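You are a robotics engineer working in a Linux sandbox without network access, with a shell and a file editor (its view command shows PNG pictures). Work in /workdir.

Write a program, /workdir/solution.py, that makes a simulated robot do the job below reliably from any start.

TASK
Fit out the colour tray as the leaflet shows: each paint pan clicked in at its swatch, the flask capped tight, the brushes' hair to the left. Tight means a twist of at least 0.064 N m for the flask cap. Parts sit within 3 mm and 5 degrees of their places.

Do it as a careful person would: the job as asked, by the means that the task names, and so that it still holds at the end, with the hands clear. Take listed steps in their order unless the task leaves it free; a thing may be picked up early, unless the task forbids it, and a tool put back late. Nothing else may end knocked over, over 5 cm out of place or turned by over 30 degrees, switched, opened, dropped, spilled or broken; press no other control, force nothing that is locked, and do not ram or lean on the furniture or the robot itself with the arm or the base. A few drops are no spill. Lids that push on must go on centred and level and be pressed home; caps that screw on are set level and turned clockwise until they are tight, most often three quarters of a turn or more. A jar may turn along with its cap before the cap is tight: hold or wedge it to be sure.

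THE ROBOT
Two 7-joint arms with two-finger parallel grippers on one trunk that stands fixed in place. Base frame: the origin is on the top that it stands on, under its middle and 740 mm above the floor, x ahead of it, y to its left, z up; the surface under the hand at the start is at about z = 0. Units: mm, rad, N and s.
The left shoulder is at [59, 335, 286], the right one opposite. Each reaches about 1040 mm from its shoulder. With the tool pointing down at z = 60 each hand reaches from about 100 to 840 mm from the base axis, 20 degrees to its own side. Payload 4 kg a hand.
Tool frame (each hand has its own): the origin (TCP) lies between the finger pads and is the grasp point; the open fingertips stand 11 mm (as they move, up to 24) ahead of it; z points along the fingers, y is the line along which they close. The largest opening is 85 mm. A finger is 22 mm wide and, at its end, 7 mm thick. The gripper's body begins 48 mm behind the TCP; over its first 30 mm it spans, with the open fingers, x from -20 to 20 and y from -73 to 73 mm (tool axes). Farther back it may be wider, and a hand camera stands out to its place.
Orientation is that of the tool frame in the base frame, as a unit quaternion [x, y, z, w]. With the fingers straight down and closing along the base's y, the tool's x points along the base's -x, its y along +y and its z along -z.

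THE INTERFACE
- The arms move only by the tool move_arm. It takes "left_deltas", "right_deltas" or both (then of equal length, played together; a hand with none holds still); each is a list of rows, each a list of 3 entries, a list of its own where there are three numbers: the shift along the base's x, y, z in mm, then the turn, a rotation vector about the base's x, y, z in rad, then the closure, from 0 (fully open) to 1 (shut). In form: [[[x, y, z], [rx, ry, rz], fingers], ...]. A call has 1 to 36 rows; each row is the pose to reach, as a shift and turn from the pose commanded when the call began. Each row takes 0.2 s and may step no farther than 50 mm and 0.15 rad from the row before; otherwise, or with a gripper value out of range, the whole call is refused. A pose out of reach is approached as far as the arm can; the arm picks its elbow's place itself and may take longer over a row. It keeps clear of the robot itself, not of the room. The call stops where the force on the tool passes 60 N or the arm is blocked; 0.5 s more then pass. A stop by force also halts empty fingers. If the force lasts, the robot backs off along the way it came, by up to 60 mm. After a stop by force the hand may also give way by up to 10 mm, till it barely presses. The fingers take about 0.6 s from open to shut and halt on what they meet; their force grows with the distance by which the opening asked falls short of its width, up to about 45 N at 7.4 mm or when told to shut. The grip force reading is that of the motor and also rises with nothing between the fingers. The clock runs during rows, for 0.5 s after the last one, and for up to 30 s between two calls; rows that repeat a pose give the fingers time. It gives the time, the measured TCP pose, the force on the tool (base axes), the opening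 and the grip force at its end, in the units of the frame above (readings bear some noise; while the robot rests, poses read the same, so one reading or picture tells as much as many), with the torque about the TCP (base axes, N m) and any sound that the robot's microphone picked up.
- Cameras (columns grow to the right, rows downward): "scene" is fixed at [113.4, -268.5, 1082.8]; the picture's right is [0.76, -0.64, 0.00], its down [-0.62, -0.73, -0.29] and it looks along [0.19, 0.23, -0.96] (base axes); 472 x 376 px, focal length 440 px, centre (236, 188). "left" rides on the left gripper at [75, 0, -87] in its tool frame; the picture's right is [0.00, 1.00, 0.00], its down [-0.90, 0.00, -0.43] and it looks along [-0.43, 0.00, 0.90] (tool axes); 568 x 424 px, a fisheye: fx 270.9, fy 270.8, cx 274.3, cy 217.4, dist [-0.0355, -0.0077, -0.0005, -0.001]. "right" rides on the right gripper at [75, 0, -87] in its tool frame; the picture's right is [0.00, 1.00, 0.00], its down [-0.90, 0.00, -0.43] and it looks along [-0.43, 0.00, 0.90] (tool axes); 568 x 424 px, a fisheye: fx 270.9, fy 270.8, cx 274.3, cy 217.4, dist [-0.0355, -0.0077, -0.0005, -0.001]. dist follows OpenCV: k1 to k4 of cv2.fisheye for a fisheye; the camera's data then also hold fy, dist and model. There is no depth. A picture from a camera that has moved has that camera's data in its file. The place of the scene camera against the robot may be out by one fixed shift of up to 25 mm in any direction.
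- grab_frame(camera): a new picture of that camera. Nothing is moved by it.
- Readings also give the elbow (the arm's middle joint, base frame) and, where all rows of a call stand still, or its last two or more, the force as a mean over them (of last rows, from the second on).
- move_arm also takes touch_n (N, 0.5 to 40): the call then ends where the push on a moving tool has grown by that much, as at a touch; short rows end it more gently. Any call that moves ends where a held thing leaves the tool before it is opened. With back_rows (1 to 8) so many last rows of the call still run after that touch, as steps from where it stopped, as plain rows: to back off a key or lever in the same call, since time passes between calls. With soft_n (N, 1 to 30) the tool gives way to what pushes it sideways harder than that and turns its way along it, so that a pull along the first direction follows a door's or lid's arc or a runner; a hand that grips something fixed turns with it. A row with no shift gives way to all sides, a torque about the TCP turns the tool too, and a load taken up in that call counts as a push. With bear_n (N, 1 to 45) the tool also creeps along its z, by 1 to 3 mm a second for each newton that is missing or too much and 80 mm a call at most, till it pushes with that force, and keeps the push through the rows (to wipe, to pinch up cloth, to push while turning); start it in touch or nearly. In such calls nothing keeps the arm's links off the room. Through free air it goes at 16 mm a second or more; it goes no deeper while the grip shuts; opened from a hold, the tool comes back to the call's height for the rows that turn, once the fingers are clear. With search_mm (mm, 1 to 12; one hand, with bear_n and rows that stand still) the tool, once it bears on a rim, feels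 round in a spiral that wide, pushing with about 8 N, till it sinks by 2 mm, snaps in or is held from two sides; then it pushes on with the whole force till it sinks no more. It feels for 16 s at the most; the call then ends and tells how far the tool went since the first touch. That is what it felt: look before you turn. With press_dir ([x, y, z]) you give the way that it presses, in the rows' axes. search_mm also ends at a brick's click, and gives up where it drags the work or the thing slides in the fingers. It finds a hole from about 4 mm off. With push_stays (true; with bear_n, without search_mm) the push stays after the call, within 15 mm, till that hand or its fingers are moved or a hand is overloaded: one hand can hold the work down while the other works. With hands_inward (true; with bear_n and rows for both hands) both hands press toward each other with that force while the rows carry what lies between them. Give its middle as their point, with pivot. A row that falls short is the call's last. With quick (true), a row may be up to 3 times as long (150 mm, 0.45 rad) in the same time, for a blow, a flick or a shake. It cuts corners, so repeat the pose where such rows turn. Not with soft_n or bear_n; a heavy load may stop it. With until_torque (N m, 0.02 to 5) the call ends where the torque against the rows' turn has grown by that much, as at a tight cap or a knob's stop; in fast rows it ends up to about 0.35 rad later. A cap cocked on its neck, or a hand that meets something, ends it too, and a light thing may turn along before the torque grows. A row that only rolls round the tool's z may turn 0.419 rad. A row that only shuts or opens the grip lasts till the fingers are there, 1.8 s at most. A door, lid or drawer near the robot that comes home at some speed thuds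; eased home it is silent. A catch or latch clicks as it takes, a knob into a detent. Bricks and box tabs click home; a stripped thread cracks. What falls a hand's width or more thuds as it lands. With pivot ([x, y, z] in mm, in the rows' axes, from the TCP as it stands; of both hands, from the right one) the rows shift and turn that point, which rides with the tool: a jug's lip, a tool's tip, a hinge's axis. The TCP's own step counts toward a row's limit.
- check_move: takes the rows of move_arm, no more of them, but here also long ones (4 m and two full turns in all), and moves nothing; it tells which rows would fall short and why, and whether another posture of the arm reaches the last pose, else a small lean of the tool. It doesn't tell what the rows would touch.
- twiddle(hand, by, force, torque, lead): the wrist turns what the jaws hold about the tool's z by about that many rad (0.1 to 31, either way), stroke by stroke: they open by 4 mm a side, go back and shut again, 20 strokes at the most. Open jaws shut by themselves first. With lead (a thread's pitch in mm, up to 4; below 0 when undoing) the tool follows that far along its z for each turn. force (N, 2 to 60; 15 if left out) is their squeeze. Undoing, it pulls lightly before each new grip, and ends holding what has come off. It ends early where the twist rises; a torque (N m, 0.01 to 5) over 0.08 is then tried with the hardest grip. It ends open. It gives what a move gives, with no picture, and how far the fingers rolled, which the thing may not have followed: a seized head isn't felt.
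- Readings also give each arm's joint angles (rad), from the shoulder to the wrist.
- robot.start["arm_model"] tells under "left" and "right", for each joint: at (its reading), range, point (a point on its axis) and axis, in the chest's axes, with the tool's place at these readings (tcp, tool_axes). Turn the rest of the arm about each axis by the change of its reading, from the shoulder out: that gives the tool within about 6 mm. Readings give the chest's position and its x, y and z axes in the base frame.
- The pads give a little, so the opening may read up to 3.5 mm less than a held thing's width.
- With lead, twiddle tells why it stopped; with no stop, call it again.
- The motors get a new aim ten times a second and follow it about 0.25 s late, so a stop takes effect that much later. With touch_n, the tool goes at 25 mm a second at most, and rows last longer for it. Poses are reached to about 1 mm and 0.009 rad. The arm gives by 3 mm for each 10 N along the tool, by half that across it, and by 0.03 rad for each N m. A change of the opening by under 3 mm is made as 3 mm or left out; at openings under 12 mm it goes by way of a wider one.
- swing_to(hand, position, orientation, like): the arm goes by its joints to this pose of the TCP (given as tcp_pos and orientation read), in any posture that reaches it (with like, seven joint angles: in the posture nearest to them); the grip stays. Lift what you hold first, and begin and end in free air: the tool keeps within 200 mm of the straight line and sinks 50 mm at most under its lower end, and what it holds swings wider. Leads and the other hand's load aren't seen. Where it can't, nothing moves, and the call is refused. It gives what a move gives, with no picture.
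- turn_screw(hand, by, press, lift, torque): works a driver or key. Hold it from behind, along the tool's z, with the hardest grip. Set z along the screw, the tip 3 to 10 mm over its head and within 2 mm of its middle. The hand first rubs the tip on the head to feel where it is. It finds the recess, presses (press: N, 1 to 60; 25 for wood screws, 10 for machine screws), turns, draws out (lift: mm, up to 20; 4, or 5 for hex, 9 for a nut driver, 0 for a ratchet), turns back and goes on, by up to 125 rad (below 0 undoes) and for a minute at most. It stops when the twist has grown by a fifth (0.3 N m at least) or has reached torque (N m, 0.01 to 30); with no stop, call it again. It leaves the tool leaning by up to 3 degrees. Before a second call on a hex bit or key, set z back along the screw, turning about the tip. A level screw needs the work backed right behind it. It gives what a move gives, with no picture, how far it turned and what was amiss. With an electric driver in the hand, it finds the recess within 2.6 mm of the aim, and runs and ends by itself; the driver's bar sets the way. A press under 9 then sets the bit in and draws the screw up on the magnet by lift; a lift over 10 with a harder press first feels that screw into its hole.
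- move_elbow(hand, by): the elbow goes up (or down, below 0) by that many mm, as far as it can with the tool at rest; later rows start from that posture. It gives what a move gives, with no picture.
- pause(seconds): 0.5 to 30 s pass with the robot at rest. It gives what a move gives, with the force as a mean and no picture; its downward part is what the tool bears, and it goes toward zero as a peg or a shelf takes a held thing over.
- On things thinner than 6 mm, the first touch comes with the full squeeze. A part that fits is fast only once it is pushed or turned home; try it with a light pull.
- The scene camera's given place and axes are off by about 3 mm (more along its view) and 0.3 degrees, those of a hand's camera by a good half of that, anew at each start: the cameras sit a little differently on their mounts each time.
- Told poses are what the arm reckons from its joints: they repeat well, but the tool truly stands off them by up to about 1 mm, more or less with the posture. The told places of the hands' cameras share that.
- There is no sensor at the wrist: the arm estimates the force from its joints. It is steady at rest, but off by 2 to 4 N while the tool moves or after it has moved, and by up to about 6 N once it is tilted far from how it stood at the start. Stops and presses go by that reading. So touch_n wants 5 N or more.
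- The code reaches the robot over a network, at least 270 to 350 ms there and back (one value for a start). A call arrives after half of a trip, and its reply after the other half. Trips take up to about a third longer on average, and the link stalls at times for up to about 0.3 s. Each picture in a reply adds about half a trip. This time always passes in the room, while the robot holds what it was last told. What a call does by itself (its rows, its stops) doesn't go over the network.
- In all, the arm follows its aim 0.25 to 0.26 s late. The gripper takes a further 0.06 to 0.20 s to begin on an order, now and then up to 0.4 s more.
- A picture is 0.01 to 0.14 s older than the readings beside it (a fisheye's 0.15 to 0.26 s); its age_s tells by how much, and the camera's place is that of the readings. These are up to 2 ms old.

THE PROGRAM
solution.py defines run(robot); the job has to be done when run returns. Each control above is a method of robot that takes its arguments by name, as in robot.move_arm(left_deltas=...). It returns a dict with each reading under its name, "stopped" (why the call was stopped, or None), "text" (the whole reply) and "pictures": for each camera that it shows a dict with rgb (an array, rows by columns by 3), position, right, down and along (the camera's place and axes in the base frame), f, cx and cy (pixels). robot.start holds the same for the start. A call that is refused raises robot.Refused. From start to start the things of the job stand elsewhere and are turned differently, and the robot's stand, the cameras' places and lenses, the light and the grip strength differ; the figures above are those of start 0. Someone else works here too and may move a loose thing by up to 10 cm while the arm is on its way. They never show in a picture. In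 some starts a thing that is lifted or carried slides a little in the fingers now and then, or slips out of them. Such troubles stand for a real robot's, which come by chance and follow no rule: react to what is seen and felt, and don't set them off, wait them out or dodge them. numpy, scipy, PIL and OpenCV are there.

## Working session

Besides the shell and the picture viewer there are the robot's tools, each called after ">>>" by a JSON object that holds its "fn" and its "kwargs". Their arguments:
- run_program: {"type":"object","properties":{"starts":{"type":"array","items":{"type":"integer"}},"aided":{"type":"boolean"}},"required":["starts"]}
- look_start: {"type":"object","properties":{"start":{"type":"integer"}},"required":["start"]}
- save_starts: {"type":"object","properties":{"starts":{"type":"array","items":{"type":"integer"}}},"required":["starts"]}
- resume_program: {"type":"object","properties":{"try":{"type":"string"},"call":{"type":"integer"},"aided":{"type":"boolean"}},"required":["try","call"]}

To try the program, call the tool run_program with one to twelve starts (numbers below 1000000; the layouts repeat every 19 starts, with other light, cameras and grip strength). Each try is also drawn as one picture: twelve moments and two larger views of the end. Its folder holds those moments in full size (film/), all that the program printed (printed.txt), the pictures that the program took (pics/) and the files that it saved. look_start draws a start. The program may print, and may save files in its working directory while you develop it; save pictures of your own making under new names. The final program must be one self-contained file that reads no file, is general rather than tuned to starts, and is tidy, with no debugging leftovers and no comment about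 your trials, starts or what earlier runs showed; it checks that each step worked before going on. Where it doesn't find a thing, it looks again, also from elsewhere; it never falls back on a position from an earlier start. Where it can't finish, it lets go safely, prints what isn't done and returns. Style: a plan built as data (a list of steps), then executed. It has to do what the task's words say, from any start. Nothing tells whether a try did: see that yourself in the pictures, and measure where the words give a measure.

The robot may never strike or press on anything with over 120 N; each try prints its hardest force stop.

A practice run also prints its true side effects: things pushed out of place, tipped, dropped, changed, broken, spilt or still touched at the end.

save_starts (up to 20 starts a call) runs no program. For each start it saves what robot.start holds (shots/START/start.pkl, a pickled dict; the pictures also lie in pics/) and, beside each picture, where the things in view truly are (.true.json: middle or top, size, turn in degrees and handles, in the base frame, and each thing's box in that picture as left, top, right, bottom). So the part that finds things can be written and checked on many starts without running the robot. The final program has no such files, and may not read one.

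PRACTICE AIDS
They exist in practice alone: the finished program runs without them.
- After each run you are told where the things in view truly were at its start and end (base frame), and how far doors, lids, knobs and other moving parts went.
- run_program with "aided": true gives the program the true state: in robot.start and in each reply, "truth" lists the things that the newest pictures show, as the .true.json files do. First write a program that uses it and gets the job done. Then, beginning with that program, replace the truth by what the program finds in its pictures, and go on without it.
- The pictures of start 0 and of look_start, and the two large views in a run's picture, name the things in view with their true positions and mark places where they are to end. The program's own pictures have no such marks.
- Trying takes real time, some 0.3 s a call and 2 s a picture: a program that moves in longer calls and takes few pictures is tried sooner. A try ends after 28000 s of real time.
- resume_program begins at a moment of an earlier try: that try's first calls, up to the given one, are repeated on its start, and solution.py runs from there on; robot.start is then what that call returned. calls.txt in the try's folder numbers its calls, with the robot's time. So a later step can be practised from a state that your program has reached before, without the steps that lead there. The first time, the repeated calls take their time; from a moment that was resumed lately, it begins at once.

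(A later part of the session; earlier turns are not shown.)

```bash
cd /workdir && cat src/d_find.py
```

```text
# ---------------------------------------------------------------- finding things

def tray_pattern(step, filled):
    """The tray's light and dark areas as a square picture, with the even part taken out."""
    ticks = np.arange(-200, 201, step)
    x, y = np.meshgrid(ticks, ticks)

    def box(middle, size):
        return (np.abs(x - middle[0]) < size[0] / 2) & (np.abs(y - middle[1]) < size[-1] / 2)

    pattern = 2.0 * box((0, 0), (306, 184)) - box((0, 0), TRAY)
    for well, kind in WELLS.items():
        pattern[box(well, kind.well)] = 0.3 if well in filled else -0.6
    for rail in RAILS:
        pattern[box((rail, -64), (9, 50))] = -0.6
    pattern = cv2.GaussianBlur(pattern.astype(np.float32), (0, 0), 0.8)
    return pattern - cv2.GaussianBlur(pattern, (0, 0), 20 / step)


def refit_tray(view, pose, filled):
    """The tray near a known pose, or None."""
    fit = fit_edges(view, tray_edges(filled), pose, np.array([6, 6, 2.0]), SLIDE_AND_RISE)
    return fit if fit.share > 0.5 and fit.seen > 0.2 else None


def find_tray(view, filled):
    """The tray anywhere in the picture, or None."""
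    step = 4
    image, valid, points = view.from_above(view.place + 110 * view.axes[2], 440, PLATE, step)
    level = np.log(image.min(2) + 30)
    spread = [cv2.GaussianBlur(a.astype(np.float32), (0, 0), 20 / step) for a in (level * valid, valid)]
    relief = (np.clip(level - spread[0] / (spread[1] + 1e-6), -0.3, 0.3) * valid).astype(np.float32)
    pattern, peaks = tray_pattern(step, filled), []
    for degrees in range(0, 360, 3):
        spin = cv2.getRotationMatrix2D(((len(pattern) - 1) / 2,) * 2, -degrees, 1)
        scores = cv2.filter2D(relief, -1, cv2.warpAffine(pattern, spin, pattern.shape), borderType=cv2.BORDER_CONSTANT)
        _, score, _, (column, row) = cv2.minMaxLoc(scores)
        peaks.append((score, *points[row, column, :2], degrees * DEG))
    fits = [refit_tray(view, Pose.flat(x, y, 0, yaw), filled) for _, x, y, yaw in sorted(peaks)[-4:]]
    return clearest(fits)


def calibrate(views, fits):
    """The camera's mount and the tray's pose that explain several pictures of the tray together."""
    def misses(guess):
        tray, found = Pose.flat(guess[6], guess[7], 0, guess[8] / 1000), []
        for view, fit in zip(views, fits):
            view.set_mount(guess[:6])
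            points, pixels, normals = fit.matches
            found.append(((view.pixels(tray.at(points)) - pixels) * normals).sum(1))
        return np.concatenate(found)

    guess = np.array([0] * 6 + [*fits[0].pose.place[:2], 1000 * fits[0].pose.yaw], float)
    for _ in range(2):
        now = misses(guess)
        slopes = np.stack([(misses(guess + 0.01 * e) - now) / 0.01 for e in np.eye(9)], 1)
        guess = guess + robust_step(slopes, -now, [1, 1, 1, 0.3, 0.3, 0.3, 0, 0, 0])
    return guess[:6], Pose.flat(guess[6], guess[7], 0, guess[8] / 1000)


CLOSE = 210.0    # from nearer than this, outlines and colours are sure


@dataclass(eq=False)
class Sighting:
    kind: Kind
    pose: Pose
    tint: np.ndarray     # its colour, as tint_of gives it
    share: float         # of its edges that were found
    distance: float      # from the camera
    score: float = 0.9   # how well its outline stood out
    votes: list = field(default_factory=list)    # the share in each picture that should show it
    rough: bool = False  # whether it is known only well enough to be moved to a better place

    @property
    def support(self):
        return np.count_nonzero(self.votes)

    @property
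    def quality(self):
        agreement = (self.support + 0.5) / (len(self.votes) + 1)
        return self.score * agreement + 0.3 * sum(self.votes) / max(self.support, 1)

    @property
    def close(self):
        return 0 < self.distance < CLOSE

    @property
    def doubtful(self):
        return (self.quality < 0.72 and self.support < 4) or (self.support < 2 and self.distance > 330)

    def overlaps(self, other):
        short, long = sorted((self, other), key=lambda one: one.kind.size[0])
        x, y, _ = offset = short.pose.place - long.pose.place
        if long.kind.long:
            x, y, _ = long.pose.turn.inv().apply(offset)
            x = max(0, abs(x) - np.ptp(long.kind.size) / 2)
        return math.hypot(x, y) < 0.4 * (min(self.kind.size) + min(other.kind.size))

    def repeats(self, other):
        return self.kind is other.kind and apart(self.pose.place, other.pose.place) < 7

    def boxed(self):
        """The same as a box round it. That of a small part, whose tilt is unsure, is upright and gripped low."""
        kind, pose = self.kind, self.pose
        size, height, tips = tuple(length + 6 for length in kind.size), kind.height, kind.tips
        if not kind.long:
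            sag = pose.turn.apply(outline(0, kind.size)[:, :3])[:, 2].max()
            pose = raised(Pose.flat(*pose.at(height / 2 * UP)[:2], pose.place[2] - sag, pose.yaw), 0)
            height, tips = self.pose.place[2] - pose.place[2] + np.array([height + sag, min(tips, 4)])
        box = replace(kind, size=size, height=height, edges=outline(height, size), tips=tips, turned=None)
        return replace(self, kind=box, pose=pose, rough=True)

    def put_to_vote(self, view):
        again = sight(view, self.kind, self.pose, (4, 4, 6))
        if again and apart(again.pose.place, self.pose.place) < 5:
            self.votes.append(again.share)
        elif view.covers(self.pose.at(self.kind.edges[:, :3])):
            self.votes.append(0.0)


def voted(sightings, views):
    """Those that aren't None, after each of the pictures has voted on them."""
    sightings = list(filter(None, sightings))
    for one, view in itertools.product(sightings, views):
        one.put_to_vote(view)
    return sightings


def hsv(colours):
    """Hue (degrees), saturation and brightness of a colour, or of each in a list."""
    return cv2.cvtColor(np.float32(colours).reshape(1, -1, 3), cv2.COLOR_RGB2HSV).reshape(np.shape(colours)).T


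def tint_of(hue, saturation, brightness):
    """A colour as a point, so that like colours lie close together. The very light and dark ones are unsure."""
    chroma = min(saturation, 0.55) * min(1.0, brightness / 0.7)
    return chroma * unit(hue * DEG) + 0.5 * math.log(np.clip(brightness, 0.42, 1.65)) * UP


PALETTE = np.array([tint_of(*colour) for colour in PAINTS.values()])


def tuft_contrast(view, pose):
    """How clearly a thin, dull bar lies where a brush at this pose has its ferrule and hair; middling if hidden."""
    points = [(x, y, 5) for y in (-8, 0, 8) for x in range(-70, -30, 3)]
    pixels = view.pixels(pose.at(points)).reshape(3, -1, 2)
    (left, middle, right), seen = view.sample(pixels), view.shows(pixels).all(0)
    contrast = np.sqrt(np.maximum(0, ((middle - left) * (middle - right)).sum(1))) / (middle.sum(1) + 35)
    dull = hsv(middle[-4:].mean(0) / view.grey)[1] < 0.4
    return dull * contrast[seen].mean() if seen.sum() > 6 else 0.045


def wrong_way_round(view, pose):
    return tuft_contrast(view, pose) < tuft_contrast(view, pose * Pose.flat(48, 0, 0, math.pi)) + 0.023


def appearance(view, kind, pose):
    """The colour of what lies at this pose, and whether it looks like a thing of this kind on the table."""
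    face, around = view.colours(pose.at(kind.face)), view.colours(pose.at(kind.halo))
    if len(face) < 30 or len(around) < 10 or (kind is BRUSH and wrong_way_round(view, pose)):
        return None, False
    aloft = kind is BRUSH or pose.place[2] > 0
    colour, table = np.median(face, 0), view.grey if aloft else np.median(around, 0)
    hue, saturation, brightness = hsv(colour / (table + 1))
    mottle = np.linalg.norm(face - colour, axis=1).mean() / (np.linalg.norm(colour) + 20)
    even = aloft or np.mean(np.linalg.norm(around - table, axis=1) < 0.25 * np.linalg.norm(table)) > 0.4
    _, cast, light = hsv(table / view.grey)
    likely = (even and cast < np.interp(light, (0.5, 0.7), (0.42, 0.2)) and saturation <= kind.saturation
              and mottle <= kind.mottle and kind.brightness[0] < brightness < kind.brightness[1])
    if likely and kind.warm is not None:
        warm = view.colours(pose.at(kind.warm))
        warm_hue, warm_saturation, _ = hsv(np.median(warm, 0) / (table + 1)) if len(warm) else (0, 0, 0)
        likely = 12 < warm_hue < 55 and warm_saturation > 0.3
    return tint_of(hue, saturation, 1.0 if kind is BRUSH else brightness), likely


def sight(view, kind, pose, reach=(3, 3, 6), score=0.9, proof=0.6):
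    """A thing of this kind lying near this pose, or None. From near, that share of its edges is proof enough."""
    freedoms = SLIDE[:2] if kind.round else SLIDE
    fit = fit_edges(view, kind.edges, pose, np.array(reach[:len(freedoms)], float), freedoms)
    tint, likely = appearance(view, kind, fit.pose)
    distance = np.linalg.norm(view.place - fit.pose.place)
    if tint is None or fit.share <= 0.3 or fit.seen <= 0.8:
        return None
    unmistakable = distance < CLOSE and fit.share > proof
    upside_down = kind is PAN and fit.share < 0.7 and math.hypot(*tint[:2]) < 0.09 and tint[2] > 0.17
    if (likely or unmistakable) and not upside_down:
        return Sighting(kind, fit.pose, tint, fit.share, distance, score)
    return None


def sight_any_way(view, kind, place):
    """The same for a thing on the table whose turn is not known."""
    poses = [Pose.flat(*place[:2], 0, degrees * DEG) for degrees in range(0, 360 // kind.symmetry, 30)]
    reach = (0.4 * kind.radius, 0.4 * kind.radius, 15)
    one = clearest(sight(view, kind, pose, reach) for pose in poses if appearance(view, kind, pose)[1])
    return one and replace(one, score=0.9 * one.share)


def edge_vectors(image, valid):
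    """How clearly an edge runs through each pixel (up to 100), as a vector at twice the angle of its normal."""
    gx, gy = (cv2.Sobel(image, cv2.CV_32F, *order) / 8 for order in ((1, 0), (0, 1)))
    xx, yy, xy = (np.einsum('ijk,ijk->ij', a, b) for a, b in ((gx, gx), (gy, gy), (gx, gy)))
    return np.array([xx - yy, 2 * xy]) * (100 * valid / (xx + yy + 5.0 ** 2))


class EdgeGrid:
    """Edge vectors by level, row and column, sorted by their direction, for outlines to be laid on them."""
    WAYS = 18

    def __init__(self, vectors, margin):
        self.shape, self.margin = vectors.shape[1:], np.array(margin)
        self.edges = np.array([np.pad((vectors[0] * math.cos(a) + vectors[1] * math.sin(a)).astype(np.int16),
                                      np.column_stack([margin, margin]))
                               for a in np.linspace(0, 2 * math.pi, self.WAYS, endpoint=False)])

    def peaks(self, size, scale, least, tilt=0.0, allowed=True):
        """Rows of score (up to 1), cell and turn where a circle or rectangle of this size lies on the edges."""
        radius, (depth, rows, columns) = np.linalg.norm(size) / 2, self.shape
        ring, symmetry = outline(0, size, spacing=radius / 4), 4 if size[0] == size[-1] else 2
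        count = 1 if len(size) == 1 else int(2 * radius / symmetry) * (2 if size[0] > 5 * size[1] else 1)
        yaws = np.linspace(0, 2 * math.pi / symmetry, count, endpoint=False)
        tilts = [np.arange(-n, n + 1) * tilt / max(n, 1) for n in (int(size[k] * tilt / 10) for k in (0, -1))]
        turns = Rot.from_euler('ZYX', list(itertools.product(yaws, *tilts)))
        points, normals = (np.einsum('tij,pj->tpi', turns.as_matrix(), ring[:, k:k + 3]) for k in (0, 3))
        cells = np.rint(points * scale).astype(int)[..., ::-1] + self.margin
        ways = np.rint(np.arctan2(normals[..., 1], normals[..., 0]) / math.pi * self.WAYS).astype(int) % self.WAYS
        handicaps = (15 * len(ring) * np.linalg.norm(turns.apply(UP)[:, :2], axis=1)).astype(np.int16)
        best = np.zeros(self.shape, np.int16)
        for handicap, *shape in zip(handicaps, ways, cells):
            parts = (self.edges[way, a:a + depth, b:b + rows, c:c + columns] for way, (a, b, c) in zip(*shape))
            best = np.maximum(best, sum(parts) - handicap)
        best *= allowed
        top = best.max(0)
        for row, column in np.argwhere((top > 100 * least * len(ring)) & (top >= cv2.dilate(top, np.ones((13, 13))))):
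            cell = best[:, row, column].argmax(), row, column
            sums = self.edges[(ways, *np.moveaxis(cells + cell, 2, 0))].sum(1) - handicaps
            yield sums.max() / (100 * len(ring)), cell, turns[sums.argmax()]


def find_parts(view, kinds, skip):
    """All things of these kinds whose outlines show on the table, but for those at places to skip."""
    step, level, found = 1.7, 11, []
    image, valid, points = view.from_above(view.place + 90 * view.axes[2], 400, level, step)
    grid = EdgeGrid(edge_vectors(image, valid)[:, None], (0, 45, 45))
    for kind in kinds:
        zoom = (view.place[2] - level) / (view.place[2] - kind.edges[0, 2])
        for score, (_, row, column), turn in grid.peaks(kind.size, min(zoom, 1.3) / step, 0.55):
            pose = Pose((view.place + (points[row, column] - view.place) / zoom) * [1, 1, 0], turn)
            if not skip(pose.place) and appearance(view, kind, pose)[1]:
                found.append(sight(view, kind, pose, score=score))
    return list(filter(None, found))


def brass_share(views, kind, pose):
    """How much of the room that a thing would take up is brass, in all the views together."""
    points = pose.at(patch(kind.height / 2, (0.7 * kind.size[0], 0.7 * kind.size[-1])))
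    hue, saturation, _ = hsv(np.vstack([np.ones(3)] + [view.colours(points) / view.grey for view in views]))
    return np.mean((33 < hue) & (hue < 60) & (saturation > 0.4))


def find_fallen(views, middle, kinds, heights):
    """Things of these kinds near a place, level or tilted, that stand out over the known heights in all the views."""
    step, rise, vectors = 1.7, 3.0, []
    levels = np.arange(rise, 76, rise)[:, None, None]
    for z in levels.ravel():
        images, valid, (points, *_) = zip(*(view.from_above(middle, 130, z, step) for view in views))
        vectors.append(sum(map(edge_vectors, images, valid)) / np.maximum(4, sum(valid)))
    known = heights(points.reshape(-1, 3)).reshape(points.shape[:2])
    grid = EdgeGrid(np.stack(vectors, 1) * (levels > known + 3), (11, 34, 34))
    for kind in kinds:
        size, top = ((100, 8), (25, 0, 5)) if kind is BRUSH else (kind.size, kind.height * UP)
        peaks = grid.peaks(size, 1 / np.array([step, step, rise]), 0.3, 24 * DEG, levels > known + kind.height - 8)
        for (score, (level, row, column), turn), way in itertools.product(peaks, (0, math.pi)):
            face = Pose(np.array([*points[row, column, :2], levels[level, 0, 0]]), turn * about_z(way))
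            pose = raised(Pose(face.at(-np.array(top)), face.turn), max(known[row, column] - 3, 0.1))
            tints, likely = zip(*(appearance(view, kind, pose) for view in views))
            if sum(likely) > 1:
                brass = max(0.0, brass_share(views, kind, pose) - 0.7) if kind.name in ('cup', 'cap') else 0.0
                tint = np.median([tint for tint in tints if tint is not None], 0)
                yield Sighting(kind, pose, tint, score, 0, score + brass - 0.03 * likely.count(False))


def find_brushes(view):
    """Red and blue handles of a brush's length that have hair at one end, on their wooden rack or on the table."""
    step = 1.5
    image, valid, points = view.from_above(view.place + 90 * view.axes[2], 400, 16, step)
    hue, saturation, _ = cv2.split(cv2.cvtColor(image / view.grey, cv2.COLOR_RGB2HSV))
    found = []
    for wanted, tolerance in ((0, 11), (218, 20)):
        mask = valid & (np.abs(wrap(hue - wanted, 360)) < tolerance) & (saturation > 0.4)
        mask = cv2.morphologyEx(mask.astype(np.uint8), cv2.MORPH_CLOSE, np.ones((3, 3)))
        for contour in cv2.findContours(mask, cv2.RETR_EXTERNAL, cv2.CHAIN_APPROX_NONE)[0]:
            thickness, length = step * np.sort(cv2.minAreaRect(contour)[1])
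            if 80 < length < 120 and thickness < 16:
                rim = points[contour[:, 0, 1], contour[:, 0, 0]]
                axis = np.linalg.svd(rim - rim.mean(0), full_matrices=False)[2][0]
                beside = view.sample(view.pixels(rim[None] + 10 * np.cross(axis, UP) * [[[-1]], [[1]]]))
                level = RACK if np.median(hsv(beside.reshape(-1, 3) / view.grey)[1]) > 0.18 else 0.0
                middle = rim.mean(0) + (rim.mean(0) - view.place) * (RACK - level) / (view.place[2] - 16)
                poses = [Pose.flat(*(middle - 24 * way)[:2], level, heading(way)) for way in (axis, -axis)]
                found.append(clearest(sight(view, BRUSH, pose, (3, 3, 1)) for pose in poses))
    return list(filter(None, found))
```

```bash
cd /workdir && cat src/a_head.py src/b_model.py src/c_view.py
```

```text
"""Fits out the colour tray: pans, eraser, tile, cups, flask, cap and brushes, in the leaflet's order.

Units are mm, rad, N and s. The tray's own axes are X to the leaflet's right and Y to its back.
"""
import contextlib
import functools
import itertools
import math
import re
from dataclasses import dataclass, field, replace

import cv2
import numpy as np
from scipy.optimize import linear_sum_assignment
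from scipy.spatial.transform import Rotation as Rot

DEG = math.pi / 180
UP = np.array([0.0, 0.0, 1.0])


def unit(angle):
    return np.array([math.cos(angle), math.sin(angle), 0.0])


def about_z(angle):
    return Rot.from_rotvec(angle * UP)


def wrap(angle, period=2 * math.pi):
    return (angle + period / 2) % period - period / 2


def heading(vector):
    return math.atan2(vector[1], vector[0])


def apart(a, b):
    """Distance as seen from above."""
    return math.hypot(a[0] - b[0], a[1] - b[1])


@dataclass
class Pose:
    place: np.ndarray
    turn: Rot

    @staticmethod
    def flat(x, y, z, yaw):
        return Pose(np.array([x, y, z], float), about_z(yaw))

    @property
    def yaw(self):
        return heading(self.turn.apply([1.0, 0, 0]))

    def at(self, points):
        return self.place + self.turn.apply(np.array(points, float))

    def inverse(self):
        return Pose(-self.turn.inv().apply(self.place), self.turn.inv())

    def __mul__(self, other):
        return Pose(self.at(other.place), self.turn * other.turn)

    def moved(self, shift=(0, 0, 0), spin=(0, 0, 0)):
        return Pose(self.place + np.array(shift, float), Rot.from_rotvec(spin) * self.turn)


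def raised(pose, height):
    return pose.moved(max(0.0, height - pose.place[2]) * UP)


# ---------------------------------------------------------------- the kit

TRAY = (316, 194)
PLATE, FLOOR = 19.0, 14.0    # heights of the tray's white plate and of its wells' floors
RAIL_TOP, NOTCH = 34.0, 25.0
RACK = 11.5                  # the height at which the brushes are laid out
RAILS = (-90, -12)
EITHER, BRIGHT, DARK, WARM = range(4)    # an outline's inside against its outside
OUTWARD = np.array([(0, 0, 0), (-1, -1, -1), (1, 1, 1), (-1, 0, 1)])    # how red, green and blue then change
NEAR, FAR = 1, -1            # an edge counts only where both of its faces are turned to the camera, or just one


def edge(point, outward, inside=EITHER, half=0, other=UP):
    """A point of an edge between two faces, with their normals."""
    return (*point, *outward, inside, half, *other)


def outline(z, size, inside=EITHER, half=0, middle=(0, 0), spacing=3.0):
    """Edges along a level circle (one size) or rectangle (two)."""
    if len(size) == 1:
        angles = np.linspace(0, 2 * math.pi, int(math.pi * size[0] / spacing), endpoint=False)
        places = [(angle, size[0] / 2, 0) for angle in angles]
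    else:
        places = [(k * math.pi / 2, size[k % 2] / 2, t) for k, length in enumerate(np.tile(size[::-1], 2) - 4)
                  for t in np.linspace(-length / 2, length / 2, max(2, int(length / spacing) + 1))]
    return np.array([edge((*middle, z) + depth * unit(angle) + t * unit(angle + math.pi / 2), unit(angle), inside, half)
                     for angle, depth, t in places])


def barrel(stations):
    """The silhouette of a brass part that lies on its side, from rows of place along x, radius and axis height."""
    def radial(angle):
        return np.roll(unit(angle), 1)

    rows = []
    for angle in np.radians(range(0, 360, 15)):
        for k, (x, radius, height) in enumerate(stations):
            point = (x, 0, height) + radius * radial(angle)
            if k in (0, len(stations) - 1):
                rows.append(edge(point, (np.sign(x), 0, 0), WARM, FAR, radial(angle)))
            else:
                rows.append(edge(point, radial(angle - 7.5 * DEG), WARM, FAR, radial(angle + 7.5 * DEG)))
    return np.array(rows)


def patch(z, size, middle=(0, 0)):
    """Points spread over a level rectangle."""
    x, y = np.meshgrid(np.linspace(-0.5, 0.5, 7) * size[0], np.linspace(-0.5, 0.5, 7) * size[1])
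    return np.stack([x.ravel() + middle[0], y.ravel() + middle[1], np.full(x.size, z)], 1)


def brush_edges():
    """The handle's sides and end, and both ends of the ferrule; the hair points along -x."""
    sides = [edge((x, 4.5 * side, 4.5), (0, side, 0)) for x in range(-22, 48, 4) for side in (-1, 1)]
    ends = [edge((x, y, z), (way, 0, 0), inside) for y in np.linspace(-1.5, 1.5, 6)
            for x, z, way, inside in ((-53.2, 7.5, -1, BRIGHT), (-25, 8.5, 1, BRIGHT), (75, 5, 1, EITHER))]
    return np.array(sides + ends, float)


@dataclass(eq=False)
class Kind:
    """A sort of part, in one way of resting on the table. Its own origin is the middle of its foot."""
    name: str
    size: tuple          # seen from above: a diameter, or lengths along its x and y
    height: float        # of the top that is seen from above
    symmetry: int        # how many turns about z leave it the same
    edges: np.ndarray
    face: np.ndarray     # points that show its colour
    tips: float          # how far over its foot the fingertips end when it is gripped
    well: tuple = ()
    warm: np.ndarray = None          # points that are brass
    brightness: tuple = (0.2, 9)     # of the face, against the table
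    saturation: float = 1.0          # at most
    mottle: float = 1.0              # at most
    turned: 'Kind' = None            # if it has tipped over: what it becomes when its x is turned upward

    @property
    def round(self):
        return len(self.size) == 1

    @property
    def long(self):
        return self.size[0] > 80

    @property
    def radius(self):
        return np.linalg.norm(self.size) / 2

    @property
    def top(self):
        return self.edges[:, 2].max()

    def halo(self):
        """Points all round it, a little way off."""
        return outline(self.height, tuple(length + 22 for length in self.size), spacing=5)[:, :3]


PAN = Kind('pan', (19, 30), 11, 2,
           np.vstack([outline(11, (16.5, 27.5), DARK, spacing=2), outline(11, (19.2, 30.2), BRIGHT, spacing=2)]),
           patch(11, (10, 17)), 7.0, (19.8, 30.8), mottle=0.15)
ERASER = Kind('eraser', (22, 34), 16, 2, outline(15.7, (22, 34), spacing=2), patch(16, (13, 22)), 7.5, (23.2, 35.2),
              brightness=(1.3, 2.6), saturation=0.25, mottle=0.05)
TILE = Kind('tile', (100, 48), 15, 2,
            np.vstack([outline(14.3, (99.5, 47.5), EITHER, FAR), outline(0.7, (99.5, 47.5), EITHER, NEAR)]),
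            patch(15, (80, 36)), 7.0, (101.3, 49.1), brightness=(1.5, 9), saturation=0.2)
CUP = Kind('cup', (37.5,), 28, 12,
           np.vstack([outline(27.3, (37.2,), WARM, FAR, spacing=2), outline(28, (37.2,), BRIGHT, NEAR, spacing=2),
                      outline(0.5, (32,), WARM, NEAR, spacing=2)]),
           patch(28, (22, 22)), 12.0, (33.1,), warm=patch(28, (22, 22)))
FLASK = Kind('flask', (34, 34), 42, 4,
             np.vstack([outline(41.5, (33.7, 33.7), EITHER, FAR), outline(52, (18,), BRIGHT, spacing=2),
                        outline(0.5, (33.7, 33.7), DARK, NEAR)]),
             outline(42, (27, 27), spacing=2)[:, :3], 18.0, (35.2, 35.2),
             warm=patch(52, (11, 11)), brightness=(0, 1.5), saturation=0.5)
CAP = Kind('cap', (25.5,), 13, 12,
           np.vstack([outline(12.7, (25.3,), spacing=2), outline(0.3, (25.5,), DARK, NEAR)]),
           patch(13, (14, 14)), 3.0, warm=patch(13, (14, 14)), mottle=0.085)
BRUSH = Kind('brush', (150, 9), 9, 1, brush_edges(), patch(5, (70, 5), (15, 0)), 0.5)


def tipped(turned, size, height, symmetry=1, edges=None, **changes):
    """A part that has tipped over. One that lies on its side has its top toward +x."""
    edges = outline(height - 0.3, size, spacing=2) if edges is None else edges
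    face = patch(height, (0.55 * size[0], 0.55 * size[-1]))
    brass = face if turned.warm is not None else None
    return replace(turned, **{**dict(size=size, height=height, symmetry=symmetry, edges=edges, face=face, warm=brass,
                                     tips=max(3.0, height / 2 - 6), turned=turned), **changes})


WHITE = dict(brightness=(1.4, 9), saturation=0.18)
PAN_SIDE = tipped(PAN, (11, 30), 19, **WHITE)
CUP_SIDE = tipped(CUP, (28, 36), 35, edges=barrel([(x, 16 + max(0, x - 7) / 2.7, 17.3 + x / 11) for x in np.linspace(-14, 14, 13)]))
CAP_SIDE = tipped(CAP, (13, 25.5), 25.5, edges=barrel([(x, 12.7, 12.7) for x in np.linspace(-6.5, 6.5, 8)]), mottle=1)
TIPPED = [PAN_SIDE, tipped(PAN, (11, 19), 30, **WHITE), tipped(PAN_SIDE, (19, 30), 11, 2),
          tipped(ERASER, (16, 34), 22, 2), tipped(ERASER, (16, 22), 34, 2),
          CUP_SIDE, tipped(CUP_SIDE, (33,), 28, 12), CAP_SIDE, tipped(CAP_SIDE, (25.5,), 13, 12),
          tipped(FLASK, (42, 34), 34, warm=patch(25, (3, 8), (28, 0)))]

# Hue (degrees), saturation and brightness against the grey table.
PAINTS = {
    'yellow': (51, 0.51, 1.62), 'orange': (25, 0.54, 1.6), 'red': (2, 0.68, 1.65), 'pink': (336, 0.36, 1.58),
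    'purple': (270, 0.60, 1.54), 'blue': (227, 0.59, 1.5), 'teal': (185, 0.61, 1.48), 'green': (100, 0.61, 1.25),
    'buff': (37, 0.31, 1.58), 'umber': (19, 0.55, 0.98), 'grey': (217, 0.13, 1.2), 'black': (220, 0.17, 0.46)}

PAN_WELLS = [(-132 + 29 * k, y) for y in (55, 1) for k in range(6)]
SWATCHES = [(x, 83.4 if y > 30 else -22.4) for x, y in PAN_WELLS]
WELLS = {**{well: PAN for well in PAN_WELLS},
         (62, 2): ERASER, (94, -60): TILE, (122, 60): CUP, (122, 2): CUP, (62, 60): FLASK}


def tray_edges(filled):
    parts = [outline(PLATE, (306.4, 184.3), BRIGHT, spacing=7)]
    parts += [outline(PLATE, kind.well, DARK, middle=well, spacing=6)
              for well, kind in WELLS.items() if well not in filled]
    parts += [outline(PLATE, (21.8, 9.8), DARK, middle=swatch, spacing=8) for swatch in SWATCHES]
    return np.vstack(parts)


# ---------------------------------------------------------------- pictures and edge fits

class View:
    """A hand camera's picture, with its lens and the part of it that the gripper leaves free."""

    def __init__(self, picture, opening, mount):
        self.picture = picture
        self.image = cv2.GaussianBlur(picture['rgb'].astype(np.float32), (0, 0), 0.6)
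        self.focal, self.centre = np.array([[picture['f'], picture['fy']], [picture['cx'], picture['cy']]])
        self.gap, self.flank = 1.93 * (opening / 2 - 2), 2.6 * (opening / 2 + 22)
        self.set_mount(mount)

    def grey(self):
        """The colour of the table, which is the commonest of the dull colours in the picture."""
        colours = self.image[4:240:4, 100:460:4].reshape(-1, 3)
        dull = (np.ptp(colours, axis=1) < 0.4 * colours.max(1)) & (colours.min(1) > 40) & (colours.max(1) < 215)
        return np.median(colours[dull] if dull.any() else colours, 0) + 1

    def set_mount(self, mount):
        """Corrects the told camera by a shift (mm) and a turn (mrad) in its own axes."""
        told = np.array([self.picture[key] for key in ('right', 'down', 'along')], float)
        self.place = np.array(self.picture['position'], float) + mount[:3] @ told
        self.axes = Rot.from_rotvec(mount[3:] / 1000).as_matrix().T @ told

    def pixels(self, points):
        q = (points - self.place) @ self.axes.T
        across = np.hypot(q[..., 0], q[..., 1]) + 1e-9
        angle = np.minimum(np.arctan2(across, q[..., 2]), 1.3)
        bent = angle * np.polyval([*self.picture['dist'][::-1], 1], angle * angle)
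        return self.centre + self.focal * q[..., :2] * (bent / across)[..., None]

    def shows(self, pixels):
        side, row = np.abs(pixels[..., 0] - self.centre[0]), pixels[..., 1]
        inside = (row > 3) & (np.hypot(side, row - self.centre[1]) < 266)
        return inside & ((row < 240) | ((side < self.gap) & (row < 330)) | ((side > self.flank) & (row < 290)))

    def covers(self, points):
        """Whether these points show, and from near enough."""
        return np.linalg.norm(points.mean(0) - self.place) < 480 and self.shows(self.pixels(points)).mean() > 0.95

    def sample(self, pixels):
        pixels = pixels.astype(np.float32)
        return cv2.remap(self.image, pixels[..., 0], pixels[..., 1], cv2.INTER_LINEAR)

    def colours(self, points):
        """The colours at those of the points that show."""
        pixels = self.pixels(points)
        pixels = pixels[self.shows(pixels)]
        return self.sample(pixels[None])[0] if len(pixels) else np.zeros((0, 3))

    def from_above(self, middle, half, z, step):
        """The plane at height z as a square picture (columns along x, rows along y), and where it is valid."""
        ticks = np.arange(-half, half + step / 2, step)
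        x, y = np.meshgrid(middle[0] + ticks, middle[1] + ticks)
        points = np.dstack([x, y, np.full_like(x, z)])
        pixels = self.pixels(points)
        return self.sample(pixels), self.shows(pixels), points


SLIDE = np.eye(6)[[0, 1, 5]] * [[1], [1], [DEG]]
SLIDE_AND_RISE = np.vstack([SLIDE, np.eye(6)[2]])


@dataclass
class Fit:
    pose: Pose
    share: float = 0.0
    seen: float = 0.0
    matches: tuple = ()


def clearest(fits):
    return max(filter(None, fits), key=lambda fit: fit.share, default=None)


def robust_step(slopes, misses, stiffness):
    """The step that best takes up the misses, little swayed by outliers and held back by a prior."""
    step = np.zeros(slopes.shape[1])
    for scale in (1.5, 0.8, 0.5, 0.5):
        weighted = slopes.T / (1 + ((misses - slopes @ step) / scale) ** 2)
        step = np.linalg.solve(weighted @ slopes + np.diag(stiffness), weighted @ misses)
    return step


def fit_edges(view, edges, pose, reach, freedoms=SLIDE):
    """Lays a model's edges on the picture's. Each freedom is a shift and a turn; the first ones are searched."""
    for stage in range(3):
        points, outward, other = pose.at(edges[:, :3]), pose.turn.apply(edges[:, 3:6]), pose.turn.apply(edges[:, 8:])
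        pixels = view.pixels(points)
        wanted = edges[:, 7] * ((view.place - points) * outward).sum(1) * ((view.place - points) * other).sum(1) >= 0
        used = wanted & view.shows(pixels)
        if used.sum() < 8:
            return Fit(pose)
        points, outward, pixels, model = points[used], outward[used], pixels[used], edges[used]
        along = view.pixels(points + np.cross(other[used], outward)) - pixels
        normal = along[:, ::-1] * [1, -1] / np.linalg.norm(along, axis=1)[:, None]
        normal *= np.sign(((view.pixels(points + outward) - pixels) * normal).sum(1))[:, None]
        slopes = np.stack([((view.pixels(points + f[:3] + np.cross(f[3:], points - pose.place)) - pixels)
                            * normal).sum(1) for f in freedoms], 1)
        searched = slopes[:, :len(reach)]
        span = int(2 * (np.abs(searched) @ reach).max()) + 2 if stage == 0 else 3
        profile = view.sample(pixels[:, None] + normal[:, None] * (np.arange(-span - 2, span + 3) / 2)[:, None])
        rise = profile[:, 4:] - profile[:, :-4]
        strength = np.linalg.norm(rise, axis=2) * ((rise * OUTWARD[model[:, 6:7].astype(int)]).sum(2) >= 0)
        rows = np.arange(len(points))
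        if stage == 0:
            counts = np.clip(np.abs(searched).max(0) * reach / 1.2, 1, 12).astype(int)
            grid = np.array(list(itertools.product(*[np.linspace(-r, r, 2 * n + 1) for r, n in zip(reach, counts)])))
            index = np.rint(2 * grid @ searched.T).astype(int) + span
            gain = np.sqrt(np.minimum(strength, 150))[rows, index].mean(1)
            step = np.zeros(len(freedoms))
            step[:len(reach)] = grid[np.argmax(gain * (1 - 0.03 * ((grid / reach) ** 2).sum(1)))]
        else:
            peak = np.clip(strength.argmax(1), 1, 2 * span - 1)
            before, top, after = (strength[rows, peak + k] for k in (-1, 0, 1))
            misses = (peak - span + np.clip((before - after) / (2 * (before - 2 * top + after) - 1e-6), -1, 1)) / 2
            good = (top > 14) & (top >= before) & (top >= after)
            step = robust_step(slopes[good], misses[good], np.full(len(freedoms), 0.3))
            good &= np.abs(misses - slopes @ step) < 0.9
        pose = pose.moved(*np.split(step @ freedoms, 2))
    matches = model[good, :3], (pixels + normal * misses[:, None])[good], normal[good]
    return Fit(pose, good.mean(), used.sum() / wanted.sum(), matches)
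```

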